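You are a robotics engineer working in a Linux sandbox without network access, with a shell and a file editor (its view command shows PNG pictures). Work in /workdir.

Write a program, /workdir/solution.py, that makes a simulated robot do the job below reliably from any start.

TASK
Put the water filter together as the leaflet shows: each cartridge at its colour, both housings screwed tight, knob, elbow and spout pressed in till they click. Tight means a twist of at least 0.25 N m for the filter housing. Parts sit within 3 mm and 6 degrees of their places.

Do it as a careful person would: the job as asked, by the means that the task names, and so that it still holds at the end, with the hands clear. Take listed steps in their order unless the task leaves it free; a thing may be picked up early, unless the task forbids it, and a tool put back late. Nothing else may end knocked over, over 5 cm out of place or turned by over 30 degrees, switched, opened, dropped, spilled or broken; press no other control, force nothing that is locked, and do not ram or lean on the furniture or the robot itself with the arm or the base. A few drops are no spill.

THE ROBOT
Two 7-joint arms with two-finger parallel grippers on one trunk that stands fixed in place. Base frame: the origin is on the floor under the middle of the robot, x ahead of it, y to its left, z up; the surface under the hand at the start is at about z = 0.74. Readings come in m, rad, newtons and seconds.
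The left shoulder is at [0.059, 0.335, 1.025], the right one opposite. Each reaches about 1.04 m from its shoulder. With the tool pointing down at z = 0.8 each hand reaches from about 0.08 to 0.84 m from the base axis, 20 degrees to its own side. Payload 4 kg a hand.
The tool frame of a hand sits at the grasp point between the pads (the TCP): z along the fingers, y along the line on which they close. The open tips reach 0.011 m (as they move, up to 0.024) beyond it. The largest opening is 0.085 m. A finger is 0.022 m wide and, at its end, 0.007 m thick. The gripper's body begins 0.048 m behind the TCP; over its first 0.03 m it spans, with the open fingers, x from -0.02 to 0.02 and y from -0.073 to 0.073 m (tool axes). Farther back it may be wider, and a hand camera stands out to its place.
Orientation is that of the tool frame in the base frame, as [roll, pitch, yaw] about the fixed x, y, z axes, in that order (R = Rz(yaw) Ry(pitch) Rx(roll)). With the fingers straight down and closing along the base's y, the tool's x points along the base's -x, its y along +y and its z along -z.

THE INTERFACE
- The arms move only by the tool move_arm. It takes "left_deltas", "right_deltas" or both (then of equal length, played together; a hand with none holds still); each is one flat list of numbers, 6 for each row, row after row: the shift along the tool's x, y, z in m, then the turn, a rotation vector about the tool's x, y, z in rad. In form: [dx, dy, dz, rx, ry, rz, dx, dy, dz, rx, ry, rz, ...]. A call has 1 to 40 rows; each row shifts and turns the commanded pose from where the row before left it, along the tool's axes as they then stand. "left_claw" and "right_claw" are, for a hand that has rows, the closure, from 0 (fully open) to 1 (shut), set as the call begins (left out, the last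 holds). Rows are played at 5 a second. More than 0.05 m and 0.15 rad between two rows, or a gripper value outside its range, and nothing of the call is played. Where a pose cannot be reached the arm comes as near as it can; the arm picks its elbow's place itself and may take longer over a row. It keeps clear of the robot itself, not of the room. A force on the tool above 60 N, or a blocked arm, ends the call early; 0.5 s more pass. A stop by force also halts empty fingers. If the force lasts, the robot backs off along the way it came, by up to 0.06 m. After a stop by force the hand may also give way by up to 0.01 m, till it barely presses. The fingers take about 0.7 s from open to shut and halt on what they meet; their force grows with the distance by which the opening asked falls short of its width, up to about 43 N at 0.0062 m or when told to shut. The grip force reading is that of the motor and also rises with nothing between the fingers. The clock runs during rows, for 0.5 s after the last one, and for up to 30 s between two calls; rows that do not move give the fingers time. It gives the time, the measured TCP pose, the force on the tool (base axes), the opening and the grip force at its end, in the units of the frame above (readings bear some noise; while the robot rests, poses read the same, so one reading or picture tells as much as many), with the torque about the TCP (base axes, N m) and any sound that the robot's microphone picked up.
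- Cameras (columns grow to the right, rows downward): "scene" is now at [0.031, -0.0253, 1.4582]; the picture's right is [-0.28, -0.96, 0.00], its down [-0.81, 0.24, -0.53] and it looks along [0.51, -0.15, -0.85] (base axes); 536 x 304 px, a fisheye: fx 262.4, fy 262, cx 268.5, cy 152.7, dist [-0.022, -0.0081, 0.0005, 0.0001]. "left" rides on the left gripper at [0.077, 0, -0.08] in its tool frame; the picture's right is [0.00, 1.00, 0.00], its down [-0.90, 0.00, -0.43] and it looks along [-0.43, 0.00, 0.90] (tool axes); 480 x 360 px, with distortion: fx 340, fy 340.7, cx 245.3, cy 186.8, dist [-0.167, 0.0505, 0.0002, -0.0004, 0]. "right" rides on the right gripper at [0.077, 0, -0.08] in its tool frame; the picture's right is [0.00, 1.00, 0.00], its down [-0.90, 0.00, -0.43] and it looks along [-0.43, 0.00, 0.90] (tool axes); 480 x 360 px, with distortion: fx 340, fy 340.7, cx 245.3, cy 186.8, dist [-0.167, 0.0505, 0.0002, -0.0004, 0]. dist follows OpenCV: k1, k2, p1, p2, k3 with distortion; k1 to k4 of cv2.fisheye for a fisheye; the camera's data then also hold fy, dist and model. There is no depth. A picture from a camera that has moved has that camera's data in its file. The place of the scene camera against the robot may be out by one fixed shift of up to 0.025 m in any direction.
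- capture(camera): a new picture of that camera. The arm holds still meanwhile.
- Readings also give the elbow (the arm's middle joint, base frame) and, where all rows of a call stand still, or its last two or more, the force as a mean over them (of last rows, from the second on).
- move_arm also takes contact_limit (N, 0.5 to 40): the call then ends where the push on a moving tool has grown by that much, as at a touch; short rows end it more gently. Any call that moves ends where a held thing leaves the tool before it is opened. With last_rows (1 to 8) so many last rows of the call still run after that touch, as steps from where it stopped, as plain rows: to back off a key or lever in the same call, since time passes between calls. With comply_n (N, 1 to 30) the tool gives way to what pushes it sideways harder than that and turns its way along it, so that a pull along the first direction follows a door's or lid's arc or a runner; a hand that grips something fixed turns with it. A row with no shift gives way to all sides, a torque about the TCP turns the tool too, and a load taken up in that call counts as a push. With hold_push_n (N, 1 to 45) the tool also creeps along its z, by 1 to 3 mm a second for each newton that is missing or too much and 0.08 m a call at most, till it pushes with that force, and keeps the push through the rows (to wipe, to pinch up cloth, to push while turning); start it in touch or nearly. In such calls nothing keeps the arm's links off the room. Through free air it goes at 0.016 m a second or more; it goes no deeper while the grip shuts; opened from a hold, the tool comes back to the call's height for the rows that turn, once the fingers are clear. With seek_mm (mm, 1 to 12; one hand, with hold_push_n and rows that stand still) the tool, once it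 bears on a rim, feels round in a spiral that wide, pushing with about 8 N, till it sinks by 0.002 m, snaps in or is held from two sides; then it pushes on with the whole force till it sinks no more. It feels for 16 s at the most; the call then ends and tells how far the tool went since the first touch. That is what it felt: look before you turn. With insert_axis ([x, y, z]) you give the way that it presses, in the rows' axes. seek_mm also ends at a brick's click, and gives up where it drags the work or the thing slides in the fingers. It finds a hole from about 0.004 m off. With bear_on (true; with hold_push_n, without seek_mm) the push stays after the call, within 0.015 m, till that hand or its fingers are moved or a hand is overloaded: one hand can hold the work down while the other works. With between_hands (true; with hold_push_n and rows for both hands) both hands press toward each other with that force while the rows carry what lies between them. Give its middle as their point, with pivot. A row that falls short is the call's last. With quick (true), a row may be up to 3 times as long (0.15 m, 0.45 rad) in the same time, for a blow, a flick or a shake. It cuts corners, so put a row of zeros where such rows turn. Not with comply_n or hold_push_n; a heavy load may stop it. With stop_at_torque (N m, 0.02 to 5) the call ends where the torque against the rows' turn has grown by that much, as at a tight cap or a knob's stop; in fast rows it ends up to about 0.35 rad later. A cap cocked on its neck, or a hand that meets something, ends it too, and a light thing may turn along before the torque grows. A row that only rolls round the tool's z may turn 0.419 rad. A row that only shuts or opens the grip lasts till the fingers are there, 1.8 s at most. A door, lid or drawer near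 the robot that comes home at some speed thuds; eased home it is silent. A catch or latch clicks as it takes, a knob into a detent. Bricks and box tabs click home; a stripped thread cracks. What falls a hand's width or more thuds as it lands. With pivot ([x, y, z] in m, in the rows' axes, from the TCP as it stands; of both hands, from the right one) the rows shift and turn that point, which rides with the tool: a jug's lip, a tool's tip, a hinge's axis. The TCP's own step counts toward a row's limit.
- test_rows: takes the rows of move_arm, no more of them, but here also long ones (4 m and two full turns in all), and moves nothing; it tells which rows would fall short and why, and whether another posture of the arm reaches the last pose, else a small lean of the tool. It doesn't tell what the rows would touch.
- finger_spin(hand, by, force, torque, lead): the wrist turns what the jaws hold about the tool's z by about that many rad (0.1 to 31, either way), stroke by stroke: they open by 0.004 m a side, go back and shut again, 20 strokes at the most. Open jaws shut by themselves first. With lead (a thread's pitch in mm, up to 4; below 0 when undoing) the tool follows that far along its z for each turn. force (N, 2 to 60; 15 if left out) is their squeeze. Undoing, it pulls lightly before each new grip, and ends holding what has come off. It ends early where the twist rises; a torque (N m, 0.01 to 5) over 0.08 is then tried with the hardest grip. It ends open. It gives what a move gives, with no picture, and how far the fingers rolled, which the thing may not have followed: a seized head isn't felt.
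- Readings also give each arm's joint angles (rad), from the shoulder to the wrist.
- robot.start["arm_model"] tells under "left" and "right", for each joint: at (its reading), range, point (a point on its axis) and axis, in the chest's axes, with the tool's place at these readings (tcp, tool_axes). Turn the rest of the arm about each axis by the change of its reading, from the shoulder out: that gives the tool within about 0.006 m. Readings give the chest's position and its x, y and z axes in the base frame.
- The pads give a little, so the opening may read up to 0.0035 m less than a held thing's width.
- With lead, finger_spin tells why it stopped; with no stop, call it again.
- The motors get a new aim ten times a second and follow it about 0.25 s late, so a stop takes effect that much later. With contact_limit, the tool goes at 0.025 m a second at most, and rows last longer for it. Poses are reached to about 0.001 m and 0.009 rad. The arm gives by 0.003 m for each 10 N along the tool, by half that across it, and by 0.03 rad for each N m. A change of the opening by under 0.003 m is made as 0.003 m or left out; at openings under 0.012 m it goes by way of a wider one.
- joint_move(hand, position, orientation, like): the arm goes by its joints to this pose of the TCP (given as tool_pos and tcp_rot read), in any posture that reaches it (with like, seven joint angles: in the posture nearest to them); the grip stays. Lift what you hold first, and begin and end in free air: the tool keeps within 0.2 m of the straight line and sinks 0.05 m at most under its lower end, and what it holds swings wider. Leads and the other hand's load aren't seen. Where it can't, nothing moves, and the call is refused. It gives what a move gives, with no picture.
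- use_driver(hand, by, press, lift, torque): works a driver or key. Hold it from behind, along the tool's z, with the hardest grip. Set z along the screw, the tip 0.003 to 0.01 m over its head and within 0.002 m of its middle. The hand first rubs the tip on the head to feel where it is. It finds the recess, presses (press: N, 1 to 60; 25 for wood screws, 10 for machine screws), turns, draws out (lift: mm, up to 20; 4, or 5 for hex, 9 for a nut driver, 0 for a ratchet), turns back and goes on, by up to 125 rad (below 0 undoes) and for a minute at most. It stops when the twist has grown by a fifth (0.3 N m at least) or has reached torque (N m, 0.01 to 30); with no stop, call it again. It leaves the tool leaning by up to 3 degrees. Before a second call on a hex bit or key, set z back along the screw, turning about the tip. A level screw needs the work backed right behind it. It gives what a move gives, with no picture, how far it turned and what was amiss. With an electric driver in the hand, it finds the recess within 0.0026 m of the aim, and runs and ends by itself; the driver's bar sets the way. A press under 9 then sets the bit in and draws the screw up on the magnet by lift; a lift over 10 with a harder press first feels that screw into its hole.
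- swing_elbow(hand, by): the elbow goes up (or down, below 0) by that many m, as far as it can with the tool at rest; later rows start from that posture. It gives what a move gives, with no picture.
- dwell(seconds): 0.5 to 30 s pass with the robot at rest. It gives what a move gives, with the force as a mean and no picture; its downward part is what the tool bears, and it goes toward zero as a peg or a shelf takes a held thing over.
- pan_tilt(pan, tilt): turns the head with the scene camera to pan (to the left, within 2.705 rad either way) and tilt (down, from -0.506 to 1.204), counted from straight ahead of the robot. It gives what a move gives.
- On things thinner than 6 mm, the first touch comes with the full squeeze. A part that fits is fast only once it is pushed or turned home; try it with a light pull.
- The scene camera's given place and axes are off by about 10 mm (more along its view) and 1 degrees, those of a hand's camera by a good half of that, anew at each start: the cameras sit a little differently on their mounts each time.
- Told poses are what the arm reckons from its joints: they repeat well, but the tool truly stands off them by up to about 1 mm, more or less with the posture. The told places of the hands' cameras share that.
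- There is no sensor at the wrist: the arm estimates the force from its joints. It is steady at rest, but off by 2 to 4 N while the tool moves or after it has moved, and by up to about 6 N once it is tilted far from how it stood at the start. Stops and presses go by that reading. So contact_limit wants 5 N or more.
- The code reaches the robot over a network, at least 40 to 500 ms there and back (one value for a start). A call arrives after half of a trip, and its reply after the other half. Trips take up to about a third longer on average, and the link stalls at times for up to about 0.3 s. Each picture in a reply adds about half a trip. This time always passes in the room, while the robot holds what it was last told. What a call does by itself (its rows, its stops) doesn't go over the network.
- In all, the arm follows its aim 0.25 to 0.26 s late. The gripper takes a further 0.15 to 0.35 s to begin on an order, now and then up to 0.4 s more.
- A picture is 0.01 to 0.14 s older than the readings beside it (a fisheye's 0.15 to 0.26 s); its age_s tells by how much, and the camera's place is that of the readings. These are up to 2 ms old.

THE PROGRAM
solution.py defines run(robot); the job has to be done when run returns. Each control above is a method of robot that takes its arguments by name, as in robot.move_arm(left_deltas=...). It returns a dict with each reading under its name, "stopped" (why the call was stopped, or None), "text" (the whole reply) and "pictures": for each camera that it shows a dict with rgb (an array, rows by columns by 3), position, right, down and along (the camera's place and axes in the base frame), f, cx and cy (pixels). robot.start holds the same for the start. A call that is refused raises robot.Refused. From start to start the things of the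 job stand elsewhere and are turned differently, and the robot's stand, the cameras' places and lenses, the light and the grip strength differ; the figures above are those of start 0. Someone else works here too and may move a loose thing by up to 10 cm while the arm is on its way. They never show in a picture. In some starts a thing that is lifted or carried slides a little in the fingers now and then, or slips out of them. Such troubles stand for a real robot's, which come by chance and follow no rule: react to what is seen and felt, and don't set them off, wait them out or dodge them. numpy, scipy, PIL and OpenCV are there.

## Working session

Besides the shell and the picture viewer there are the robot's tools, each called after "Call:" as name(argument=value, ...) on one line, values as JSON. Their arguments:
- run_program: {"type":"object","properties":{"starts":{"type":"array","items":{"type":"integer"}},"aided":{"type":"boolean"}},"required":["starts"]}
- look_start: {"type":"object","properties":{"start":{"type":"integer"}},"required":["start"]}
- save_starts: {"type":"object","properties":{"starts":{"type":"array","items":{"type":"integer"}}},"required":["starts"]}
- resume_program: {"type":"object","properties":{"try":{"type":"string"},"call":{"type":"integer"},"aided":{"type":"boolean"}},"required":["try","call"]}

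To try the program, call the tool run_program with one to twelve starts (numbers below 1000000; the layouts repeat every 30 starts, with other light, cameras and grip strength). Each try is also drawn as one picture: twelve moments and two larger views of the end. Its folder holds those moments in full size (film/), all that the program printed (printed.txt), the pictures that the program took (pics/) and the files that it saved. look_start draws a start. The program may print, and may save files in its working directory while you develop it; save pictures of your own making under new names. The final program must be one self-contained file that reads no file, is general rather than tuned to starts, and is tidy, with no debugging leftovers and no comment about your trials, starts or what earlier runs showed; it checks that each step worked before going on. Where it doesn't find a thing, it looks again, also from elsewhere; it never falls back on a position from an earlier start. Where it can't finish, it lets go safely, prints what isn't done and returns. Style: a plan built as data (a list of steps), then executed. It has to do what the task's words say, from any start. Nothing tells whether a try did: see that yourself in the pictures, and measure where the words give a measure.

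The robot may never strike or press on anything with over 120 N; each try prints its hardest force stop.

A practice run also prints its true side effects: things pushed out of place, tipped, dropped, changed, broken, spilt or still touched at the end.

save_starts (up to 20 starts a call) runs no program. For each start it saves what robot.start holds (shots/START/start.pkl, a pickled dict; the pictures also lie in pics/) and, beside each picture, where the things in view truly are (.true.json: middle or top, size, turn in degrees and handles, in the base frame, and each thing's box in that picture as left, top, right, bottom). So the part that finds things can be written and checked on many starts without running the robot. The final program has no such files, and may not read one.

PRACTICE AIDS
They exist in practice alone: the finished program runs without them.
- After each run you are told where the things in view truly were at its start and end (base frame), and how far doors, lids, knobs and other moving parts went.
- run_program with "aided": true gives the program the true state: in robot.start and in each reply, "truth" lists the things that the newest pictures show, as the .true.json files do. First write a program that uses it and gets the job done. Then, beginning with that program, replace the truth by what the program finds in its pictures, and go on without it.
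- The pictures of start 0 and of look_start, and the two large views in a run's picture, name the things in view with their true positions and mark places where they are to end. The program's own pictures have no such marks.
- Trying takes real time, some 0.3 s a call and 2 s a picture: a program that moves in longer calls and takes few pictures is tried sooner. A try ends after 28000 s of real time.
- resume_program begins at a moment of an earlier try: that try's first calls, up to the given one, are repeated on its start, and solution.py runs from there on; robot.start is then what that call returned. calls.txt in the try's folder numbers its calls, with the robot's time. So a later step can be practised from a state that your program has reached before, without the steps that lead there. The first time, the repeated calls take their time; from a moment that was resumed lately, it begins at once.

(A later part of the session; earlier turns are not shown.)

```bash
cd /workdir; cat src/55_search.py src/57_scene.py
```

```text
# ---------------------------------------------------------------- finding things in pictures

class Evidence:
    """Some views, without the parts of them that the hands and known things take up."""

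    def __init__(self, views, known):
        self.views = views
        self.covered = [view.fingers | view.cover(known) if known else view.fingers for view in views]

    def probe(self, centres, points_from, colours, radii, slack, unseen=0.25):
        """How well the points round each centre have their colours, from 0 to 1, in the views that show them."""
        total = count = None
        for view, covered in zip(self.views, self.covered):
            rows = np.flatnonzero(view.camera.inside(view.project(centres), -60 if unseen < 0.4 else -2000))
            points = points_from(view, rows)
            if total is None:
                total, count = (np.full((len(centres), points.shape[1]), v) for v in (unseen, 1.0))
            pixels = view.project(points)
            x, y = np.moveaxis(np.clip(np.rint(pixels), 0, np.array(covered.shape[::-1]) - 1).astype(int), -1, 0)
            scale = view.camera.focal[0] / np.linalg.norm(centres[rows] - view.eye, axis=1)[:, None]
            lack = (0.8 * radii * scale - view.maps[colours, y, x]) / ((0.6 * radii + slack) * scale + 1)
            shown = view.camera.inside(pixels) & ~covered[y, x]
            total[rows] += shown * np.clip(1 - lack, 0, 1)
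            count[rows] += shown
        return total / count

    def agreement(self, kind, T, slack, borders=True):
        """How well each pose of a thing agrees with the pictures, from 0 to 1."""
        centres, colours = place(T, kind.heart), kind.probes[:, 4].astype(int)
        fits = self.probe(centres, lambda view, rows: apply(T[rows], kind.probes[:, :3]), colours, kind.probes[:, 3],
                          slack, 0.45 if kind.flat else 0.25)
        score = np.mean([fits[:, colours == c].mean(axis=1) for c in set(colours)], axis=0)
        if not (borders and kind.drawn):
            return score
        back = inverse(T)
        sharp = self.probe(centres, lambda view, rows: apply(T[rows], kind.shape.contour(place(back[rows], view.eye))),
                           BORDER, 0.0, slack / 2)
        return np.sqrt(score * sharp.mean(axis=1))


def distinct(points, score, gap, most):
    """The numbers of the best scored points that keep a gap between them."""
    order, out = np.argsort(-score)[:3000], []
    while len(order) and len(out) < most:
        out.append(order[0])
        order = order[np.linalg.norm(points[order] - points[order[0]], axis=1) > gap]
    return np.array(out)


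def guesses(kind, evidence, low, high, chance, count=4000):
    """Poses that put some part of a thing where the pictures show its colour."""
    colour = next(c for c in (BLUE, RED, ORANGE, CLOTH, WHITE, DARK, STEEL) if c in kind.probes[:, 4])
    probes = kind.probes[kind.probes[:, 4] == colour]
    spots = chance.uniform(low, high, (int(np.clip(np.prod(high - low) / 0.008 ** 3, 20000, 100000)), 3))
    fit = evidence.probe(spots, lambda view, rows: spots[rows, None], colour, probes[:, 3].mean(), 0.004)[:, 0]
    best = distinct(spots, fit, 0.006, 200)
    odds = np.exp(10 * fit[best])
    spots = spots[chance.choice(best, count, p=odds / odds.sum())]
    lean = np.zeros(count) if kind.flat else chance.choice([0, 1, 1, 1, *chance.uniform(0, 2, 4)], count)
    R = about(2, chance.uniform(-np.pi, np.pi, count)) @ about(0, lean * np.pi / 2)
    R = R @ about(2, chance.uniform(-np.pi, np.pi, count))
    return pose(R, spots - (R @ probes[chance.integers(len(probes), size=count), :3, None])[..., 0])


def clearance(kind, T, ground):
    """How far a thing hovers over the ground at each pose; below zero where it sinks in."""
    return (ground.distance(apply(T, kind.bearing[:, :3]), 0.035) - kind.bearing[:, 3]).min(axis=-1)


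def search(kind, evidence, T, ground, chance, most=5, slack=0.0015):
    """Breeds guessed poses into the few that agree best with the pictures and rest on the ground."""
    size = np.linalg.norm(kind.probes[:, :3] - kind.heart, axis=1).max() + 0.005

    def rated(T, loose):
        score = evidence.agreement(kind, T, loose)
        return score if kind.flat else score - 15 * np.maximum(np.abs(clearance(kind, T, ground)) - loose, 0)

    if kind.flat:
        T[:, 2, 3] = TABLE_HEIGHT
    T = T[np.argsort(-evidence.agreement(kind, T, 0.008, False))[:1500]]
    score = rated(T, 0.008)
    for step, keep in zip(np.geomspace(0.008, 0.0008, 18), np.geomspace(80, most, 18).astype(int)):
        marks = np.c_[place(T, kind.heart), 0.015 * T[:, :3, 2], (0 if kind.round else 0.015) * T[:, :3, 0]]
        T = np.repeat(T[distinct(marks, score, 0.01, keep)][:, None], 200 // keep + 3, axis=1)
        change = chance.normal(size=T.shape[:2] + (6,)) * step * chance.uniform(0.2, 1.2, T.shape[:2] + (1,))
        change *= (chance.random(change.shape) < 0.6) * ([1, 1, 0, 0, 0, 1] if kind.flat else 1)
        change[:, -1, 3:] *= 1 if kind.flat else 2 * size / step
        change[:, 0] = 0
        R = rotation(change[..., 3:] / size) @ T[..., :3, :3]
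        T = pose(R, place(T, kind.heart) + change[..., :3] - R @ kind.heart)
        score = rated(T.reshape(-1, 4, 4), max(step, slack)).reshape(T.shape[:2])
        T, score = T[np.arange(len(T)), score.argmax(axis=1)], score.max(axis=1)
    order = np.argsort(-score)
    return T[order], score[order]


ADRIFT, RESTING = (0.004, 0.004, 0.004, 0.15, 0.15, 0.15), (0.004, 0.004, 0.0002, 0.002, 0.002, 0.15)
SLIDING, HELD = (0.002, 0.002, 0.0002, 0.0005, 0.0005, 0.01), (0.003, 0.0015, 0.003, 0.04, 0.1, 0.06)
LYING = 0.002, 0.002, 0.0008, 0.03, 0.03, 0.06


class Fit:
    """A pose fitted to the edges in some views; spread tells how far it may shift and turn about the axes."""

    def __init__(self, kind, T, views, others, spread, reaches=(5, 4, 3, 2, 2), axes=None):
        self.T, self.share, self.found = T, 0.0, 0.0
        pivot = pose(axes, place(T, kind.middle))
        rest, x = inverse(pivot) @ T, np.zeros(6)

        def residuals(x):
            moved = nudged(pivot, x) @ rest
            return np.concatenate([match.residuals(moved) for match in matches])

        for reach in reaches:
            matches = [Match(view, kind.shape, nudged(pivot, x) @ rest, others, reach) for view in views]
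            if sum(len(match.sure) for match in matches) < 8:
                return
            x = least_squares(residuals, np.concatenate([match.weights for match in matches]), x, spread, reach / 2)
        hits = np.concatenate([match.sure for match in matches]) * (np.abs(residuals(x)) < 1.2)
        trust = np.concatenate([match.trust for match in matches])
        self.T, self.share, self.found = nudged(pivot, x) @ rest, hits @ trust / trust.sum(), hits.sum()


def follow(kind, T, views, others, spread, chance, axes=None):
    """The best of the fits from a pose and from those poses round it that agree best with the views."""
    pivot = pose(axes, place(T, kind.middle))
    guess = nudged(pivot, chance.normal(size=(1500, 6)) * spread) @ inverse(pivot) @ T
    score = Evidence(views, []).agreement(kind, guess, 0.0015)
    starts = [(T, (12, 9, 6, 4, 3, 2))] + [(t, (5, 4, 3, 2, 2)) for t in (T, *guess[np.argsort(-score)[:2]])]
    return max((Fit(kind, t, views, others, spread, reaches, axes) for t, reaches in starts), key=lambda fit: fit.share)


def calibrate(views, base, board, reaches):
    """Fits the cameras' mounts, the base and the board to the edges of these two."""
    cameras = list({id(view.camera): view.camera for view in views}.values())
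    x = np.r_[np.zeros(7), np.ravel([difference(np.eye(4), camera.correction) for camera in cameras])]
    spread = np.r_[0.02, 0.02, 0.005, 0.05, 0.02, 0.02, 0.05, np.tile([0.006] * 3 + [0.01] * 3, len(cameras))]

    def poses(x):
        mounts = {id(camera): nudged(np.eye(4), step) for camera, step in zip(cameras, x[7:].reshape(-1, 6))}
        return nudged(base, [*x[:3], 0, 0, x[3]]), nudged(board, [*x[4:6], x[2], 0, 0, x[6]]), mounts

    def residuals(x):
        *things, mounts = poses(x)
        return np.concatenate([match.residuals(things[k], match.view.told @ mounts[id(match.view.camera)])
                               for k, match in matches])

    for reach in reaches:
        at_base, at_board, _ = poses(x)
        matches = [(0, Match(view, BASE.shape, at_base, BOARD.shape.at(at_board), reach)) for view in views]
        matches += [(1, Match(view, BOARD.shape, at_board, BASE.shape.at(at_base), reach)) for view in views]
        x = least_squares(residuals, np.concatenate([match.weights for _, match in matches]), x, spread, reach / 2)
        for camera in cameras:
            camera.correction = poses(x)[2][id(camera)]
    found = np.concatenate([match.sure for _, match in matches]) * (np.abs(residuals(x)) < 1.0)
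    return *poses(x)[:2], found.mean()


# ---------------------------------------------------------------- what is known of the scene

class Body:
    """One thing, with its pose once it has been found."""

    def __init__(self, kind):
        self.kind, self.T, self.fast = kind, None, False
        self.last_seen = self.rest = None

    @property
    def middle(self):
        return place(self.T, self.kind.middle)

    def lose(self):
        self.T, self.last_seen = None, self.middle

    def solids(self):
        return [] if self.T is None else self.kind.shape.at(self.T)


def best_views(views, point, most=6):
    return sorted((view for view in views if view.shows(point)), key=lambda view: np.linalg.norm(view.eye - point))[:most]


class Scene:
    """The things on the table, and how they are found in views."""

    def __init__(self, chance):
        self.chance = chance
        self.base, self.board, self.leaflet, self.tray = map(Body, (copy(BASE), BOARD, LEAFLET, TRAY))
        self.parts = [Body(kind) for kind in (RESIN, HOUSING, HOUSING, SEAL, SEAL, KNOB, ELBOW, SPOUT, PLEATED,
                                              CENTRER, CENTRER)]

    def solids(self, *without):
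        height = TABLE_HEIGHT if self.board.T is None else self.board.T[2, 3]
        table = block((250, -1500, -200), (1500, 1500, 0), TABLE, 0, pose(p=height * UP))
        bodies = [self.base, self.board, self.leaflet, self.tray] + self.parts
        return table + [item for body in bodies if body not in without for item in body.solids()]

    def join(self, part, seat):
        """Makes a part one with the base."""
        self.parts.remove(part)
        self.base.kind.shape = Solids(self.base.kind.shape.items + part.kind.shape.at(seat))

    def track_base(self, views):
        """Follows the base, which may slide on its board; tells whether it is still about there."""
        fit = follow(self.base.kind, self.base.T, views, self.solids(self.base, self.tray), SLIDING, self.chance)
        if fit.share > 0.3:
            self.base.T = fit.T
        return fit.share > 0.3

    def anchor(self, view, point):
        """Corrects a view's place by what it shows of the base round a point."""
        whole = self.base.kind.shape
        near = np.linalg.norm(apply(self.base.T, whole.T[:, :3, 3]) - point, axis=1) < 0.105
        piece = copy(self.base.kind)
        piece.shape, piece.middle = Solids(compress(whole.items, near)), place(inverse(self.base.T), point)
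        others = self.solids(self.base, self.tray) + list(compress(self.base.solids(), ~near))
        fit = Fit(piece, self.base.T, [view], others, (0.001,) * 3 + (0.002,) * 3, (4, 3, 2, 2))
        view.told = self.base.T @ inverse(fit.T) @ view.told

    def track(self, part, views, spread, axes=None, elsewhere=()):
        """Follows a part that is expected within spread of where it was, or elsewhere; tells whether it is there."""
        others = self.solids(part, self.tray)
        fit = max((follow(part.kind, T, views, others, spread, self.chance, axes) for T in (part.T, *elsewhere)),
                  key=lambda fit: fit.share)
        if fit.share < 0.5:
            wider = follow(part.kind, part.T, views, others, np.multiply(spread, 3), self.chance, axes)
            fit = wider if wider.share > fit.share + 0.1 else fit
        if fit.share > 0.3:
            part.T = fit.T
        return fit.share > 0.3

    def find_station(self, views):
        """Finds the base and the board under it, and with them the errors of the cameras' mounts."""
        evidence = Evidence(views, [])
        guess = guesses(BASE, evidence, mm(300, -550, 780), mm(1000, 550, 800), self.chance)
        for T in search(BASE, evidence, guess, None, self.chance, slack=0.008)[0][:3]:
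            for view in views:
                view.camera.correction = np.eye(4)
            base, board, share = calibrate(views, T, T, (16, 14, 12, 10, 8, 6, 4, 3, 2, 2))
            if share > 0.6:
                self.base.T, self.board.T = base, board
                return True
        return False

    def find_leaflet(self, views):
        """Looks for the leaflet's print behind the board."""
        guess = nudged(self.board.T @ pose(p=mm(0, 160, 0)), self.chance.normal(size=(5000, 6)) * mm(40, 25, 0, 0, 0, 60))
        T, score = search(LEAFLET, Evidence(views, self.board.solids()), guess, None, self.chance)
        self.leaflet.T, self.leaflet.score = T[0], score[0]
        return score[0] > 0.3

    def find_tray(self, views):
        evidence = Evidence(views, self.board.solids() + self.leaflet.solids())
        middle = self.board.T[:3, 3]
        guess = guesses(TRAY, evidence, middle + mm(-400, -700, 20), middle + mm(400, 700, 80), self.chance)
        T, score = search(TRAY, evidence, guess, None, self.chance)
        fits = [Fit(TRAY, t, views, self.solids(self.tray), (0.02, 0.02, 1e-4, 1e-4, 1e-4, 0.2), (14, 10, 7, 5, 3, 2))
                for t in T[:3]]
        self.tray.T, self.tray.score = max(fits, key=lambda fit: fit.found).T, score[0]

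    def standing(self, kind, low, high, ground):
        """Upright poses of a part all over a region, and in the stands if it has a stem."""
        x, y = np.meshgrid(*(np.arange(a, b, 0.006) for a, b in zip(low[:2], high[:2])))
        spots, eye = np.c_[x.ravel(), y.ravel(), np.full(x.size, TABLE_HEIGHT)], (low + high) / 2 + 30 * UP
        if kind.stem:
            spots = np.repeat(apply(self.board.T, mm(*((*xy, 14) for xy in STANDS))), 300, axis=0)
        else:
            spots = eye + unit(spots - eye) * ground.cast(eye, unit(spots - eye))[0].clip(0, 31)[:, None]
        return pose(about(2, self.chance.uniform(-np.pi, np.pi, len(spots))), spots)

    def fit(self, part, T, views):
        """Fits a part freely, and then, if it seems to stand upright, standing on what is under it."""
        kind, others = part.kind, self.solids(part, self.tray)
        fit = Fit(kind, T, views, others, ADRIFT)
        if kind.stem or abs(fit.T[2, 2]) < 0.97:
            return fit
        R = frame(np.sign(fit.T[2, 2]) * UP, fit.T[:3, 0])
        T = pose(R, place(fit.T, kind.middle) - R @ kind.middle + 0.006 * UP)
        ground = Solids(others)
        for _ in range(3):
            T = shifted(T, -clearance(kind, T, ground) * UP)
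        level = Fit(kind, T, views, others, RESTING, (3, 2, 2))
        return level if level.share > 0.85 * fit.share else fit

    def find(self, part, views, near=None):
        """Searches the views for a part, on and round the board or near a point; tells whether it was found."""
        kind = part.kind
        corners = apply(self.board.T, mm(*oblong(450, 330, 0))) if near is None else near + mm((130,) * 3, (-130,) * 3)
        low, high = np.r_[corners.min(axis=0)[:2], TABLE_HEIGHT], np.r_[corners.max(axis=0)[:2], TABLE_HEIGHT + 0.11]
        known = [body for body in self.parts + [self.leaflet] if body is not part]
        evidence = Evidence(views, self.base.solids()[1:] + [item for body in known for item in body.solids()])
        ground = Solids(self.solids(part, self.tray))
        guess = np.r_[guesses(kind, evidence, low, high, self.chance), self.standing(kind, low, high, ground)]
        found, score = search(kind, evidence, guess, ground, self.chance)
        best, rating = None, 0.0
        for T in found[score > score[0] - 0.12]:
            showing = best_views(views, place(T, kind.heart))
            turned = nudged(T, (0, 0, 0, np.pi, 0, 0), kind.middle if kind is not HOUSING else kind.heart)
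            for fit in (self.fit(part, t, showing) for t in ([T, turned] if kind.round else [T])):
                amiss = max(abs(clearance(kind, fit.T, ground)) - 0.003, 0)
                merit = fit.share * evidence.agreement(kind, fit.T[None], 0.002)[0] - 30 * amiss
                if merit > rating:
                    best, rating = fit, merit
        part.rating = rating
        if rating > 0.2:
            part.T = best.T
            if kind in (SEAL, CENTRER, KNOB) and part.T[2, 2] < 0:
                part.T = nudged(part.T, (0, 0, 0, np.pi, 0, 0), kind.middle)
        return rating > 0.2
```

```bash
cd /workdir; cat src/60_motion.py src/62_grips.py
```

```text
# ---------------------------------------------------------------- motion

SWIVELS = (0.0, 0.45, 0.9)
TRUNK = post(0, 0, 0, 1200, 200, BLACK) + post(0, 0, 1200, 1580, 130, BLACK)


class Mishap(Exception):
    """Something did not go as planned; the step has to be taken up anew."""


def tool_pose(reading, side):
    return pose(Rotation.from_euler("xyz", reading[side + "_tcp_rot"]).as_matrix(), reading[side + "_tool_pos"])


class Hand:
    """One arm with its gripper and camera.

    While it holds a part, grip is the tool's pose in that part's frame with the jaws' widths.
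    Its refuge is a free pose that it can return to along a straight line.
    """

    def __init__(self, robot, side, readings):
        start = robot.start
        self.robot, self.side, self.readings = robot, side, readings
        self.arm = Arm(start["arm_model"][side], pose(np.transpose(start["chest axes"]), start["chest position"]))
        self.outward = np.sign(self.arm.shoulder[1])
        self.camera = Camera(start["pictures"][side])
        self.mount = inverse(self.T) @ View(self.camera, start["pictures"][side]).told
        self.part = self.grip = self.refuge = None
        self.opening, self.clicks = FULL_OPENING, 0

    @property
    def T(self):
        return tool_pose(self.readings, self.side)

    @property
    def q(self):
        return np.array(self.readings[self.side + "_joint angles"])

    @property
    def width(self):
        return float(np.clip(self.readings[self.side + "_gripper_width"], 0.0, FULL_OPENING))

    @property
    def force(self):
        return np.array(self.readings[self.side + "_wrist_force"])

    @property
    def torque(self):
        return np.array(self.readings[self.side + "_ft_torque"])

    def solids(self):
        """The hand and its arm, as something that hides things and stands in the other arm's way."""
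        _, elbow, wrist = self.arm.forward(self.q)
        links = rod(1000 * self.arm.shoulder, 1000 * elbow, 55, BLACK) + rod(1000 * elbow, 1000 * wrist, 50, BLACK)
        return hand_solids(self.T, self.width) + links

    def balls(self):
        """Balls, in the tool's frame, that fill the hand and what it holds."""
        own = hand_balls(self.width)
        return own if self.part is None else np.r_[own, carried(inverse(self.grip.T), self.part.kind.balls)]

    # Planning.

    def gaps(self, T, elbow, wrist, balls, obstacles):
        """The room round each of the hand's balls and along the arm, for a stack of postures."""
        along = np.array([0.0, 0.2, 0.4, 0.6, 0.8, 1.0])[:, None]
        links = elbow[..., None, :] + along * (wrist - elbow)[..., None, :]
        small = balls[:, 3] < 0.015
        return np.concatenate([obstacles.distance(apply(T, balls[small, :3]), 0.05) - balls[small, 3],
                               obstacles.distance(apply(T, balls[~small, :3])) - balls[~small, 3] - 0.003,
                               obstacles.distance(links) - 0.06], axis=-1)

    def postures(self, paths):
        """For straight paths of tool poses (n, k, 4, 4): the cost of the best posture, its joints, elbow and wrist."""
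        q, elbow, wrist, spare = (np.array(a) for a in zip(*(self.arm.sketch(paths, self.outward * swivel)
                                                             for swivel in SWIVELS)))
        margin = np.minimum(self.arm.margin(q), np.abs(q[..., 5]) - 0.1).min(axis=-1)
        spare, jump = spare.min(axis=-1), np.abs(np.diff(q, axis=-2, prepend=q[..., :1, :])).max(axis=(-1, -2))
        cost = (np.maximum(0.6 - margin, 0) + 15 * np.maximum(0.04 - spare, 0) + 0.1 * jump
                + 0.04 * np.abs(q[..., 0, :] - self.q).max(axis=-1) + 0.1 * np.abs(np.array(SWIVELS) - 0.4)[:, None])
        cost[(margin < 0.15) | (spare < 0.008) | (jump > 1.2)] = np.inf
        pick = cost.argmin(axis=0), np.arange(len(paths))
        return cost[pick], q[pick], elbow[pick], wrist[pick]

    def rate(self, path, balls, obstacles, room=0.0007):
        """A cost for each of n paths, given as a list of stacks (n, 4, 4); endless where one cannot be followed."""
        paths = np.stack(path, axis=1)
        cost, _, elbow, wrist = self.postures(paths)
        usable = np.flatnonzero(np.isfinite(cost))
        for chunk in np.array_split(usable, len(usable) // 150 + 1):
            gaps = self.gaps(paths[chunk], elbow[chunk], wrist[chunk], balls, obstacles).min(axis=1)
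            crowding = np.sum(np.maximum(1 - (gaps - room) / 0.007, 0) ** 2, axis=1)
            cost[chunk] += np.where(gaps.min(axis=1, initial=1.0) > room, 0.25 * np.sqrt(crowding), np.inf)
        return cost

    def route(self, goal, obstacles, chance):
        """Joint angles to pass on a free way to the goal, found by growing a tree from either end."""
        balls = self.balls()

        def room(q):
            return self.gaps(*self.arm.forward(q), balls, obstacles).min(axis=-1)

        def free(a, b):
            q = np.linspace(a, b, int(np.linalg.norm((b - a) * [6, 6, 5, 5, 3, 3, 1]) / 0.1) + 3)
            from_ends = np.linalg.norm(q[:, None] - ends, axis=2)
            return np.all(room(q) > np.minimum(0.022, (end_room - 0.002 + 0.04 * from_ends).min(axis=1)))

        ends = np.array([self.q, goal])
        end_room = room(ends)
        trees = [[[q]] for q in ends]
        way = list(ends) if free(*ends) else None
        for turn in range(400):
            if way:
                break
            own, other = trees[turn % 2], trees[1 - turn % 2]
            stem = own[chance.integers(len(own)) if chance.random() < 0.5 else 0]
            aim = stem[-1] + chance.random() * (ends[1 - turn % 2] - stem[-1]) * chance.random()
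            aim += chance.normal(size=7) * chance.uniform(0.05, 0.4) * [0.5, 0.5, 0.5, 0.7, 1, 1, 1]
            aim = np.clip(aim, self.arm.low + 0.15, self.arm.high - 0.15)
            if self.arm.sketch(self.arm.forward(aim)[0])[3] > 0.01 and free(stem[-1], aim):
                own.append(stem + [aim])
                nearest = min(other, key=lambda branch: np.linalg.norm(branch[-1] - aim))
                if free(aim, nearest[-1]):
                    way = (own[-1] + nearest[::-1])[::1 if turn % 2 == 0 else -1]
        if not way:
            raise Mishap(f"no free way for the {self.side} hand")
        for k in range(len(way) - 2, 0, -1):
            if free(way[k - 1], way[k + 1]):
                del way[k]
        return way[1:]

    # Moving.

    def call(self, control, **arguments):
        reply = getattr(self.robot, control)(**arguments)
        self.readings.update(reply)
        self.clicks += "snap" in str(reply.get("heard"))
        part = self.part
        if part:
            part.T = self.T @ inverse(self.grip.T)
            if self.width < self.grip.width - 0.0045:
                self.part = None
                part.lose()
                raise Mishap(f"the {part.kind.name} slipped out of the fingers")
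        return reply

    def rows(self, rows, **options):
        return self.call("move_arm", **{self.side + "_deltas": np.ravel(rows).tolist()}, **options)

    def swing(self, q, splits=4):
        """Goes straight through the joints' space, in legs that keep the tool near a straight line."""
        tools = self.arm.forward(np.linspace(self.q, q, 11))[0]
        track, T = tools[:, :3, 3], tools[-1]
        bow = np.linalg.norm(track - np.linspace(track[0], track[-1], 11), axis=1).max()
        if bow < 0.12 and track[:, 2].min() > min(track[0, 2], track[-1, 2]) - 0.03 or not splits:
            try:
                reply = self.call("joint_move", hand=self.side, position=T[:3, 3].tolist(), like=list(map(float, q)),
                                  orientation=Rotation.from_matrix(T[:3, :3]).as_euler("xyz").tolist())
            except self.robot.Refused:
                reply = None if splits else self.play(tools[1:], 0.03)
            if reply and reply["stopped"]:
                raise Mishap(f"the {self.side} arm was stopped: {reply['stopped']}")
            if reply:
                return
        self.swing((self.q + q) / 2, splits - 1)
        self.swing(q, splits - 1)

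    def play(self, poses, step, turn=0.14, **options):
        """Moves the tool through these poses along straight lines, in rows no longer than step and turn."""
        rows, A = [], self.T
        for B in poses:
            shift, spin = np.split(difference(A, B), 2)
            n = int(max(np.linalg.norm(shift) / step, np.linalg.norm(spin) / turn)) + 1
            rows += [np.r_[shift @ rotation(spin * k / n) / n, spin / n] for k in range(n)]
            A = B
        for first in range(0, len(rows), 40):
            reply = self.rows(rows[first:first + 40], **options)
            if reply["stopped"]:
                break
        return reply

    def slide(self, T, within=0.002, step=0.03):
        """Moves straight to a pose through free air, and makes up for what is missing."""
        for _ in range(3):
            reply = self.play([T], step)
            if reply["stopped"]:
                raise Mishap(f"the {self.side} arm was stopped: {reply['stopped']}")
            error = np.linalg.norm(difference(self.T, T) * [1, 1, 1, 0.05, 0.05, 0.05])
            if error < within:
                return
        if error > 0.005:
            raise Mishap(f"the {self.side} hand fell short of its aim")

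    def feel(self, *poses, step=0.005, force=8.0):
        """Moves through poses till something is touched; returns how far short of the last one that was."""
        self.play(poses, step, contact_limit=force)
        return np.linalg.norm(self.T[:3, 3] - poses[-1][:3, 3])

    def seek(self):
        """Feels round in a small spiral for the way down."""
        self.rows(np.zeros((6, 6)), hold_push_n=9.0, seek_mm=3.5, insert_axis=(-self.T[2, :3]).tolist())

    def push(self, most):
        """Presses straight down, ever harder, till something clicks, and eases off."""
        aim, rest, clicks = self.T, self.force, self.clicks
        for _ in range(20):
            load = self.force - rest
            if self.clicks > clicks or load[2] > most:
                break
            shift = np.r_[0.0001 * load[:2], -0.0015]
            if self.rows(np.r_[shift @ aim[:3, :3], 0, 0, 0])["stopped"]:
                return
            aim = shifted(aim, shift)
        self.rows(np.r_[difference(aim, self.T)[:3], 0, 0, 0])

    def shut(self, width):
        """Grips something that should be this wide."""
        self.rows(np.zeros(6), **{self.side + "_claw": 1.0})
        if abs(self.width - width) > 0.004:
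            raise Mishap(f"the {self.side} hand closed to {1000 * self.width:.0f} mm, not to {1000 * width:.0f} mm")

    def jaws(self, width):
        self.opening = width
        self.rows(np.zeros(6), **{self.side + "_claw": float(np.clip(1 - width / FULL_OPENING, 0, 1))})
# ---------------------------------------------------------------- ways to hold and to fit the parts

SPINS = pose(about(2, np.arange(24) * np.pi / 12))
Grip = namedtuple("Grip", "T width opening")

# The pads, width apart, pinch the z of the part's axes (or of the given ones) at this height and this depth from their tips (mm).
# The tool leans from the axis by each of the tilts (degrees), about the line on which the jaws close.
Hold = namedtuple("Hold", "width height depth tilts cost aside axes", defaults=(0.0, 0.0, np.eye(4)))


def room_in(solids, poses, balls):
    """The least room between some solids and a set of balls, for each pose of these."""
    return (solids.distance(apply(poses, balls[:, :3]), 0.06) - balls[:, 3]).min(axis=-1)


def can_grip(kind, T, width, opening):
    """For tool poses in a part's frame: whether the open hand gets there, and then only the pads touch the part."""
    pads_shut = pad_balls(width)
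    fits = room_in(kind.shape, T, hand_balls(width)[len(pads_shut):]) > 0.002
    if opening > width:
        for pad in np.split(pads_shut, 2):
            fits &= np.abs(room_in(kind.shape, T, pad) - 0.0007) < 0.0018
        for back in (0.0, 0.012, 0.03):
            fits[fits] = room_in(kind.shape, backed(T[fits], back), hand_balls(opening)) > 0.003
    return fits


class Grips:
    """Tool poses in a part's frame: a row for each way to hold it and, if it is round, a column for each turn."""

    def __init__(self, kind, holds, gaps=(12, 5)):
        self.kind, rows = kind, []
        for hold, gap in product(holds, gaps):
            width, opening = mm(hold.width, hold.width + 2 * gap)
            tilts = np.radians(sorted({side * tilt for tilt in hold.tilts for side in (-1, 1)} - {-180}))
            R = about(1, tilts) @ about(0, np.pi)
            pinch = mm(0, hold.aside, hold.height) + 0.0053 * np.abs(np.sin(tilts))[:, None] * UP
            T = hold.axes @ SPINS @ pose(R, pinch - (fingertip(width) - hold.depth / 1000) * R[:, :, 2])[:, None]
            T = T if kind.round else T.reshape(-1, 1, 4, 4)
            rows += [(t, (width, opening), hold.cost + 0.3 * (gap < gaps[0]))
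                     for t in T[can_grip(kind, T[:, 0], width, opening)]]
        self.T, self.jaws, self.cost = map(np.array, zip(*rows))

    def one(self, row, column):
        return Grip(self.T[row, column], *self.jaws[row])

    def levelled(self, T):
        """The same grips, turned a little so that some close level on a part that lies at this pose."""
        x, y, z = T[2, :3]
        out = copy(self)
        out.T = pose(about(2, wrapped(len(SPINS) * np.arctan2(y, x)) / len(SPINS) * (abs(z) < 0.9))) @ self.T
        return out

    def varied(self, T, chance, count=9000):
        """Less neat grips for a part that lies awkwardly: slid along the pads and turned about the pinch."""
        tools = T @ self.T
        rows, columns = chance.choice(np.argwhere((tools[..., 2, 2] < -0.3) & (np.abs(tools[..., 2, 1]) < 0.4)), count).T
        step = chance.uniform(-1, 1, (count, 6)) * (0.006, 0, 0.0025, 0.13, 0.5, 0.13)
        out = copy(self)
        out.T, out.jaws = nudged(self.T[rows, columns], step, 0.018 * UP)[:, None], self.jaws[rows]
        out.cost = self.cost[rows] + np.linalg.norm(step * (60, 0, 100, 3, 0.5, 3), axis=1)
        keep = np.zeros(count, bool)
        for jaws in np.unique(out.jaws, axis=0):
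            same = np.all(out.jaws == jaws, axis=1)
            keep[same] = can_grip(self.kind, out.T[same, 0], *jaws)
        out.T, out.jaws, out.cost = out.T[keep], out.jaws[keep], out.cost[keep]
        return out


class Fitting:
    """How a kind of part goes to its seat; heights in mm above the seat.

    It meets a guide at each of its entries, counts as in once it has sunk so far, and is let go at rest by opening
    the jaws by release. Where it clicks, the grip may push it with that force, and the fingertips press on its top.
    """

    def __init__(self, kind, holds, entries, sunk, rest=0, release=10, push=0, top=None, gaps=(12, 5), room=0.7):
        self.kind, self.holds, self.gaps, self.push, self.top = kind, holds, gaps, push, top
        self.entries, (self.sunk, self.rest, self.release, self.room) = mm(*entries), mm(sunk, rest, release, room)

    @cached_property
    def grips(self):
        return Grips(self.kind, self.holds, self.gaps)

    def way_in(self, tool):
        """The way of a tool that has this pose when its part is seated: down from above, and back."""
        resting = shifted(tool, self.rest * UP)
        return [shifted(tool, (self.entries[0] + 0.04) * UP), shifted(tool, self.entries[-1] * UP), resting,
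                backed(resting, 0.03), backed(resting, 0.075)]

    def way_out(self, tool):
        """The way of a tool that grips a part at this pose: in along the fingers, and up."""
        return [backed(tool, 0.1), backed(tool, 0.035), tool, shifted(tool, max(self.entries[0] + 0.03, 0.09) * UP)]


def from_above(width, height, depth=5.7, aside=0.0, steepest=40):
    return [Hold(width, height, depth, (tilt,), 0.012 * tilt, aside) for tilt in range(0, steepest + 1, 10)]


SIDEWAYS = 45, 60, 75, 90
CARTRIDGE_HOLDS = from_above(33.6, 66, 14) + [Hold(33.6, height, 13, SIDEWAYS) for height in (22, 42, 60)]
FITTINGS = {fitting.kind: fitting for fitting in (
    Fitting(SEAL, from_above(6.5, 6.7, aside=-22.3) + from_above(6.5, 6.7, aside=22.3), (14,), 17, rest=14, release=5,
            gaps=(7.5,), room=-3),
    Fitting(PLEATED, CARTRIDGE_HOLDS, (18,), 6),
    Fitting(RESIN, CARTRIDGE_HOLDS, (18,), 6),
    Fitting(CENTRER, from_above(41.8, 7, steepest=60), (10,), 4),
    Fitting(HOUSING, from_above(48.5, 90, 14) + [Hold(48.5, height, 16, SIDEWAYS) for height in (42, 62, 82)],
            (102, 10), 8.2, rest=6),
    Fitting(KNOB, from_above(24.8, 10) + [Hold(24.8, 5, 10, (45, 60, 90, 120, 150, 180), 0.3)], (13,), 6,
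            push=26, top=18),
    Fitting(ELBOW, from_above(17.2, 23) + from_above(14.6, 36.5)
            + [Hold(17.2, 12.5, 5.5, (60, 75, 90, 105, 120)), Hold(9.2, 1, 5.7, (135, 160, 180), 0.5),
               Hold(9.4, 18, 3.5, (60, 75, 90, 105), 0.8, axes=pose(about(1, -np.pi / 2), mm(0, 0, 36.8))),
               Hold(42.5, -4, 6, range(15, 180, 15), 0.3, axes=pose(about(1, -np.pi / 2), mm(0, 0, 21.25)))], (14,), 9,
            push=26, top=42.5),
    Fitting(SPOUT, [Hold(7.8, 36, 7, (20, 30, 40, 50, 60, 75)), Hold(7.8, 65, 3.5, (60, 90, 120), 0.8),
                    Hold(7.8, 85, 8, (0, 15), 1.2)], (14,), 9, push=50))}


def rated(hand, tools, jaws, way, obstacles, steepest, room=0.0007):
    """Costs of tool poses (n, m, 4, 4) with the way that each stands for; jaws are each row's shut and open width."""
    tilt = angle_between(tools[..., :3, 2], -UP)
    cost, jaws = np.full(tilt.shape, np.inf), np.asarray(jaws)
    for shut, opened in np.unique(jaws, axis=0):
        chosen = np.all(jaws == (shut, opened), axis=1)[:, None] & (tilt < steepest)
        if chosen.any():
            cost[chosen] = hand.rate(way(tools[chosen]), np.r_[pad_balls(shut), hand_balls(opened)], obstacles, room)
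    return cost + 0.35 * tilt ** 2


def cheapest(cost):
    return np.unravel_index(cost.argmin(), cost.shape)


class Planner:
    """Chooses hands and grips that bring a part of some kind to its seat, at once or from hand to hand."""

    def __init__(self, hands, fitting, seat):
        self.hands, self.fitting, self.seat, self.grips = hands, fitting, seat, fitting.grips
        self.seat_costs = {}

    def seating(self, hand, tools, widths, obstacles):
        jaws = np.c_[widths, widths + self.fitting.release]
        return rated(hand, self.seat @ tools, jaws, self.fitting.way_in, obstacles, 1.65, self.fitting.room)

    def best_seating(self, hand, grip, obstacles):
        """The cost and the tool's pose for seating a part that is held with this grip."""
        tools = (SPINS if self.fitting.kind.round else SPINS[:1]) @ grip.T
        cost = self.seating(hand, tools[None], np.array([grip.width]), obstacles)[0]
        return cost.min(), self.seat @ tools[cost.argmin()]

    def row_costs(self, hand, obstacles):
        """What it costs this hand to seat the part with each row of the grips."""
        if hand not in self.seat_costs:
            self.seat_costs[hand] = self.seating(hand, self.grips.T, self.grips.jaws[:, 0], obstacles).min(axis=1)
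        return self.seat_costs[hand]

    def best_taking(self, taker, held, obstacles):
        """The cost and the grip with which a hand takes over a part that is held like this, and seats it."""
        loose = held.width + self.fitting.release
        giver = Solids(hand_solids(held.T, held.width) + hand_solids(backed(held.T, 0.003), loose))
        costs = self.row_costs(taker, obstacles) + self.grips.cost + 1.5
        best = np.inf, None
        for row in np.argsort(costs):
            if costs[row] >= best[0]:
                break
            tools, balls = self.grips.T[row], np.r_[tuple(map(hand_balls, self.grips.jaws[row]))]
            room = room_in(giver, np.array([backed(tools, back) for back in (0.0, 0.015, 0.04)]), balls).min(axis=0)
            cost = costs[row] + np.where(room > 0.0025, 100 * np.maximum(0.01 - room, 0), np.inf)
            if cost.min() < best[0]:
                best = cost.min(), self.grips.one(row, cost.argmin())
        return best

    def picking(self, hand, T, grips, obstacles):
        """What it costs this hand to pick a part up from this pose with each of the grips."""
        tools = T @ grips.T
        cost = rated(hand, tools, grips.jaws, self.fitting.way_out, obstacles, 1.1, 0.0)
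        return cost + grips.cost[:, None] + 2 * tools[..., 2, 1] ** 2

    def best_pick(self, T, obstacles):
        """The cost, the hand and the grip of the best pick from this pose that leads to the seat."""
        grips = self.grips.levelled(T)
        picks = {hand: self.picking(hand, T, grips, obstacles) for hand in self.hands}
        best = np.inf, None, None
        for hand, cost in picks.items():
            total = cost + self.row_costs(hand, obstacles)[:, None]
            if total.min() < best[0]:
                best = total.min(), hand, grips.one(*cheapest(total))
        for (hand, cost), taker in zip(picks.items(), self.hands[::-1]):
            for row in np.argsort(cost.min(axis=1))[:8]:
                if cost[row].min() + self.row_costs(taker, obstacles).min() + 1.5 >= best[0]:
                    break
                grip = grips.one(row, cost[row].argmin())
                total = cost[row].min() + self.best_taking(taker, grip, obstacles)[0]
                if total < best[0]:
                    best = total, hand, grip
        return best

    def any_pick(self, T, obstacles, chance):
        """The cost, the hand and the grip of a pick that at least gets the part out of where it lies."""
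        best = np.inf, None, None
        for grips, hand in product((self.grips.levelled(T), self.grips.varied(T, chance)), self.hands):
            cost = self.picking(hand, T, grips, obstacles)
            if cost.min(initial=np.inf) < best[0]:
                best = cost.min(), hand, grips.one(*cheapest(cost))
        return best
```

```bash
cd /workdir; cat src/70_lookout.py src/80_plan.py; cat dev/mock.py
```

```text
# ---------------------------------------------------------------- going places and looking

LEEWAY = mm((0, 0, 0), (-50, 0, 0), (-100, 0, 0), (0, 50, 0), (0, -50, 0), (0, 0, 40), (-60, 0, 40), (50, 0, 0),
            (-150, 0, 40))
DOME = np.array([distance * np.array([np.cos(up) * np.cos(around), np.cos(up) * np.sin(around), np.sin(up)])
                 for distance, up, around in product((0.21, 0.28), np.radians([25, 40, 55, 72]), np.arange(16) * np.pi / 8)])


class Lookout:
    """The two hands, as they move about over the scene and take pictures of it."""

    def __init__(self, robot):
        readings = dict(robot.start)
        self.robot, self.chance = robot, np.random.default_rng(0)
        self.hands = [Hand(robot, side, readings) for side in ("left", "right")]
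        self.scene = Scene(self.chance)
        self.unseen = []

    def other(self, hand):
        return self.hands[1 - self.hands.index(hand)]

    def fixtures(self, *without):
        return Solids(TRUNK + self.unseen + self.scene.solids(*without))

    def obstacles(self, hand, more=()):
        return Solids(self.fixtures(hand.part).items + self.other(hand).solids() + list(more))

    def keep_above(self, height):
        """Sets the height under which things may stand that have not been found."""
        self.unseen = block((200, -900, 0), (1300, 900, 1000 * height), TABLE, 0) if height else []

    def travel(self, hand, way):
        """Takes a hand to the first of some poses, in a posture from which it can go on through the rest."""
        cost, q, _, _ = hand.postures(np.array([way]))
        q = hand.arm.solve(way[0], q[0, 0]) if np.isfinite(cost[0]) else None
        if q is None:
            raise Mishap(f"the {hand.side} hand does not reach that far")
        route, hand.refuge = hand.route(q, self.obstacles(hand), self.chance), None
        for q in route:
            hand.swing(q)
        hand.refuge = hand.T

    def park(self, hand):
        spot = mm(400, 480 * hand.outward, 1130)
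        if np.linalg.norm(hand.T[:3, 3] - spot) > 0.02:
            T = pose(frame(-UP, (1, 0, 0)), spot) @ SPINS
            self.travel(hand, [T[hand.postures(T[:, None])[0].argmin()]])

    def view(self, hand):
        picture = self.robot.capture(camera=hand.side)["pictures"][hand.side]
        return View(hand.camera, picture, hand.T, hand.solids() + self.other(hand).solids())

    def aim_camera(self, hand, target, eyes, costs, keep_clear=()):
        """Takes a hand's camera to the best of some places, facing the target; tells whether there was one."""
        rolls = SPINS[::2]
        T = (pose(frame(target - eyes), eyes)[:, None] @ rolls @ inverse(hand.mount)).reshape(-1, 4, 4)
        cost = hand.rate([T], hand.balls(), self.obstacles(hand, keep_clear), 0.015) + np.repeat(costs, len(rolls))
        if np.isfinite(cost.min()):
            self.travel(hand, [T[cost.argmin()]])
        return np.isfinite(cost.min())

    def tour(self, hand, stops):
        """The views from about these pairs of a target and an eye."""
        return [self.view(hand) for target, eye in stops
                if self.aim_camera(hand, target, eye + LEEWAY, 5 * np.linalg.norm(LEEWAY, axis=1))]

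    def watch(self, hand, points, eyes_so_far, keep_clear=(), scale=1.0):
        """Takes a camera to where it sees some points freely, and from another side than the other eyes did."""
        target = np.mean(points, axis=0)
        spots = (np.array(points)[:, None] + 0.015 * np.r_[np.eye(3), -np.eye(3)[:2]]).reshape(-1, 3)
        eyes, things = target + scale * DOME, Solids(self.scene.solids())
        hands = Solids(self.other(hand).solids() + list(keep_clear))
        costs = 3 * np.linalg.norm(DOME, axis=1) + 0.5 * unit(DOME)[:, 2]
        for k, eye in enumerate(eyes):
            rays, reach = unit(spots - eye), np.linalg.norm(spots - eye, axis=1)
            costs[k] += 3 * np.mean((things.cast(eye, rays)[0] < reach - 0.04) | (hands.cast(eye, rays)[0] < reach))
        for eye in eyes_so_far:
            costs += 1.5 * (unit(DOME) @ unit(eye - target)) ** 2
        return self.aim_camera(hand, target, eyes, costs, keep_clear)

    def wide_views(self, aside=0.0):
        stops = mm(((680, 50, 750), (480, 180, 1170)), ((740, 280, 750), (600, 180, 1150)),
                   ((520, 300, 750), (520, 440, 1170))) + aside * self.chance.normal(size=(3, 2, 3)) * (1, 1, 0)
        return [view for hand in self.hands for view in self.tour(hand, stops * (1, hand.outward, 1))]

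    def close_views(self):
        """Views of both ends of the board, and of the base."""
        views, board = [], self.scene.board.T
        for hand in self.hands:
            side, middle = np.array([1, hand.outward, 1]), board[:3, 3]
            far, near = apply(board, mm((230, -130, 10), (230, 80, 10)) * (np.sign(board[1, 0]) * hand.outward, 1, 1))
            stops = [(far, far + mm(-100, 80, 320) * side), (near, near + mm(40, -100, 320) * side)]
            stops += [(middle + mm(0, 30, 50) * side, middle + eye * side)
                      for eye in mm((0, -80, 270), (-80, 80, 270), (30, 150, 260))]
            views += self.tour(hand, stops)
            self.park(hand)
        return views

    def survey(self):
        """Finds the station, what stands round it and the loose parts."""
        scene = self.scene
        for hand in self.hands:
            if hand.T[2, 3] < 1.06:
                hand.slide(shifted(hand.T, (1.07 - hand.T[2, 3]) * UP))
        self.keep_above(1.012)
        for aside in (0.0, 0.04, 0.08):
            views = self.wide_views(aside)
            if scene.find_station(views) and scene.find_leaflet(views):
                break
        else:
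            raise Mishap("the filter's base and its leaflet were not found")
        self.keep_above(0.905)
        views += self.close_views()
        scene.base.T, scene.board.T, _ = calibrate(views, scene.base.T, scene.board.T, (4, 3, 2, 2))
        scene.find_tray(views)
        for part in scene.parts:
            scene.find(part, views)
        self.keep_above(None)

    def views_round(self, point, count):
        """Views of a point from several sides."""
        views = []
        for hand in sorted(self.hands, key=lambda hand: -hand.outward * point[1]):
            self.park(self.other(hand))
            while len(views) < count and self.watch(hand, [point], [view.eye for view in views], scale=1.35):
                views.append(self.view(hand))
            if views:
                break
        return views

    def find_lost(self):
        """Looks for the parts whose places are not known: round where each was last seen, and then all over."""
        scene = self.scene
        for part in [part for part in scene.parts if part.T is None]:
            self.keep_above(0.86)
            views, near = [], part.last_seen
            if near is not None:
                near, part.last_seen = np.r_[near[:2], TABLE_HEIGHT + 0.03], None
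                views = self.views_round(near, 3)
            if not (views and scene.find(part, views, near)):
                for hand in self.hands:
                    self.park(hand)
                scene.find(part, views + self.wide_views(0.03) + self.close_views())
            self.keep_above(None)
            if part.T is None:
                raise Mishap(f"a {part.kind.name} was not found")


# ---------------------------------------------------------------- the plan

# A seat is given in the base's frame (mm). A fastened part counts as home only after its click or its twist.
Step = namedtuple("Step", "title kind seat finish fastened", defaults=(None, False))
WHITE_BOSS, ORANGE_BOSS = BOSSES["pleated"], BOSSES["resin"]
PLAN = [
    Step("sealing ring round the white boss", SEAL, (*WHITE_BOSS, DECK), Job.slip_down),
    Step("sealing ring round the orange boss", SEAL, (*ORANGE_BOSS, DECK), Job.slip_down),
    Step("pleated cartridge on the white boss", PLEATED, (*WHITE_BOSS, 58)),
    Step("resin cartridge on the orange boss", RESIN, (*ORANGE_BOSS, 58)),
    Step("centring ring on the pleated cartridge", CENTRER, (*WHITE_BOSS, 140)),
    Step("centring ring on the resin cartridge", CENTRER, (*ORANGE_BOSS, 140)),
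    Step("housing screwed over the pleated cartridge", HOUSING, (*WHITE_BOSS, 48), Job.screw_tight, True),
    Step("housing screwed over the resin cartridge", HOUSING, (*ORANGE_BOSS, 48), Job.screw_tight, True),
    Step("knob clicked onto the valve", KNOB, (*VALVE, 50), Job.click_in, True),
    Step("elbow clicked into the blue port", ELBOW, (*INLET, 46), Job.click_in, True),
    Step("spout clicked into the chrome port", SPOUT, (*OUTLET, 46), None, True),
]
ATTEMPTS = 8


def persist(job, title, action, attempts):
    """Tries an action, which is told the attempt's number, till it passes its own checks."""
    for attempt in range(attempts):
        try:
            if attempt:
                job.recover()
            action(attempt)
            return True
        except (Mishap, job.robot.Refused) as trouble:
            print(f"{title}: {trouble}")
    return False


def run(robot):
    job, to_do = Job(robot), list(PLAN)
    if persist(job, "survey", lambda attempt: job.survey(), 2):
        while to_do and persist(job, to_do[0].title, lambda attempt: job.advance(to_do[0], attempt % 3 == 2), ATTEMPTS):
            print("done:", to_do.pop(0).title)
    persist(job, "hands clear", lambda attempt: job.withdraw() if attempt else (job.recover(), job.withdraw()), 3)
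    for step in to_do:
        print("not done:", step.title)
"""Kinematic stand-in for the robot, to dry-run programs."""
import pickle, numpy as np, sys, os
from scipy.spatial.transform import Rotation
class Mock:
    class Refused(Exception): pass
    def __init__(s,g,start):
        s.g=g; s.start=pickle.load(open(f'/workdir/shots/{start%30}/start.pkl','rb')); st=s.start
        ch=g['pose'](np.transpose(st['chest axes']),st['chest position'])
        s.arm={h:g['Arm'](st['arm_model'][h],ch) for h in('left','right')}
        s.q={h:np.array(st[h+'_joint angles']) for h in s.arm}; s.w={h:.0852 for h in s.arm}; s.t=0; s.calls=0
        s.mount={h:g['inverse'](g['tool_pose'](st,h))@g['View'](None,st['pictures'][h]).told for h in s.arm}
    def reply(s,**k):
        s.calls+=1
        r=dict(t=round(s.t,1),stopped=None,text='',pictures={})
        for h in s.arm:
            T=s.arm[h].forward(s.q[h])[0]
            r.update({h+'_tool_pos':T[:3,3].tolist(),h+'_tcp_rot':Rotation.from_matrix(T[:3,:3]).as_euler('xyz').tolist(),h+'_joint angles':np.round(s.q[h],4).tolist(),h+'_gripper_width':s.w[h],h+'_wrist_force':[0,0,0],h+'_ft_torque':[0,0,0],h+'_gripper_force':0})
        r.update(k); return r
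    def joint_move(s,hand,position,orientation,like):
        s.t+=1+np.abs(np.array(like)-s.q[hand]).max()/.37; s.q[hand]=np.array(like); return s.reply()
    def move_arm(s,**k):
        for h in s.arm:
            if h+'_claw' in k: s.w[h]=s.close(h,.0852*(1-k[h+'_claw'])); s.t+=1.5
            if h+'_deltas' in k:
                T=s.arm[h].forward(s.q[h])[0]; rows=np.reshape(k[h+'_deltas'],(-1,6)); s.t+=.8+.2*len(rows)
                assert len(rows)<=40
                for r in rows:
                    assert np.linalg.norm(r[:3])<=.05 and np.linalg.norm(r[3:])<=.15
                    T=s.g['nudged'](T,r); q=s.arm[h].solve(T,s.q[h])
                    if q is None: print('MOCK: row out of reach',h); break
                    s.q[h]=q
        return s.reply()
    def close(s,h,w): return w
    def capture(s,camera):
        C=s.arm[camera].forward(s.q[camera])[0]@s.mount[camera]
        return dict(pictures={camera:dict(s.start['pictures'][camera],position=C[:3,3],right=C[:3,0],down=C[:3,1],along=C[:3,2])},stopped=None,text='')
if __name__=='__main__':
    for st in map(int,sys.argv[1:]):
        os.makedirs(f'/tmp/dry_start{st}',exist_ok=True); os.chdir(f'/tmp/dry_start{st}')
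        g={}; exec(compile(open('/workdir/solution.py').read(),'/workdir/solution.py','exec'),g)
        m=Mock(g,st); g['run'](m); print(st,'t',round(m.t),'calls',m.calls)
```

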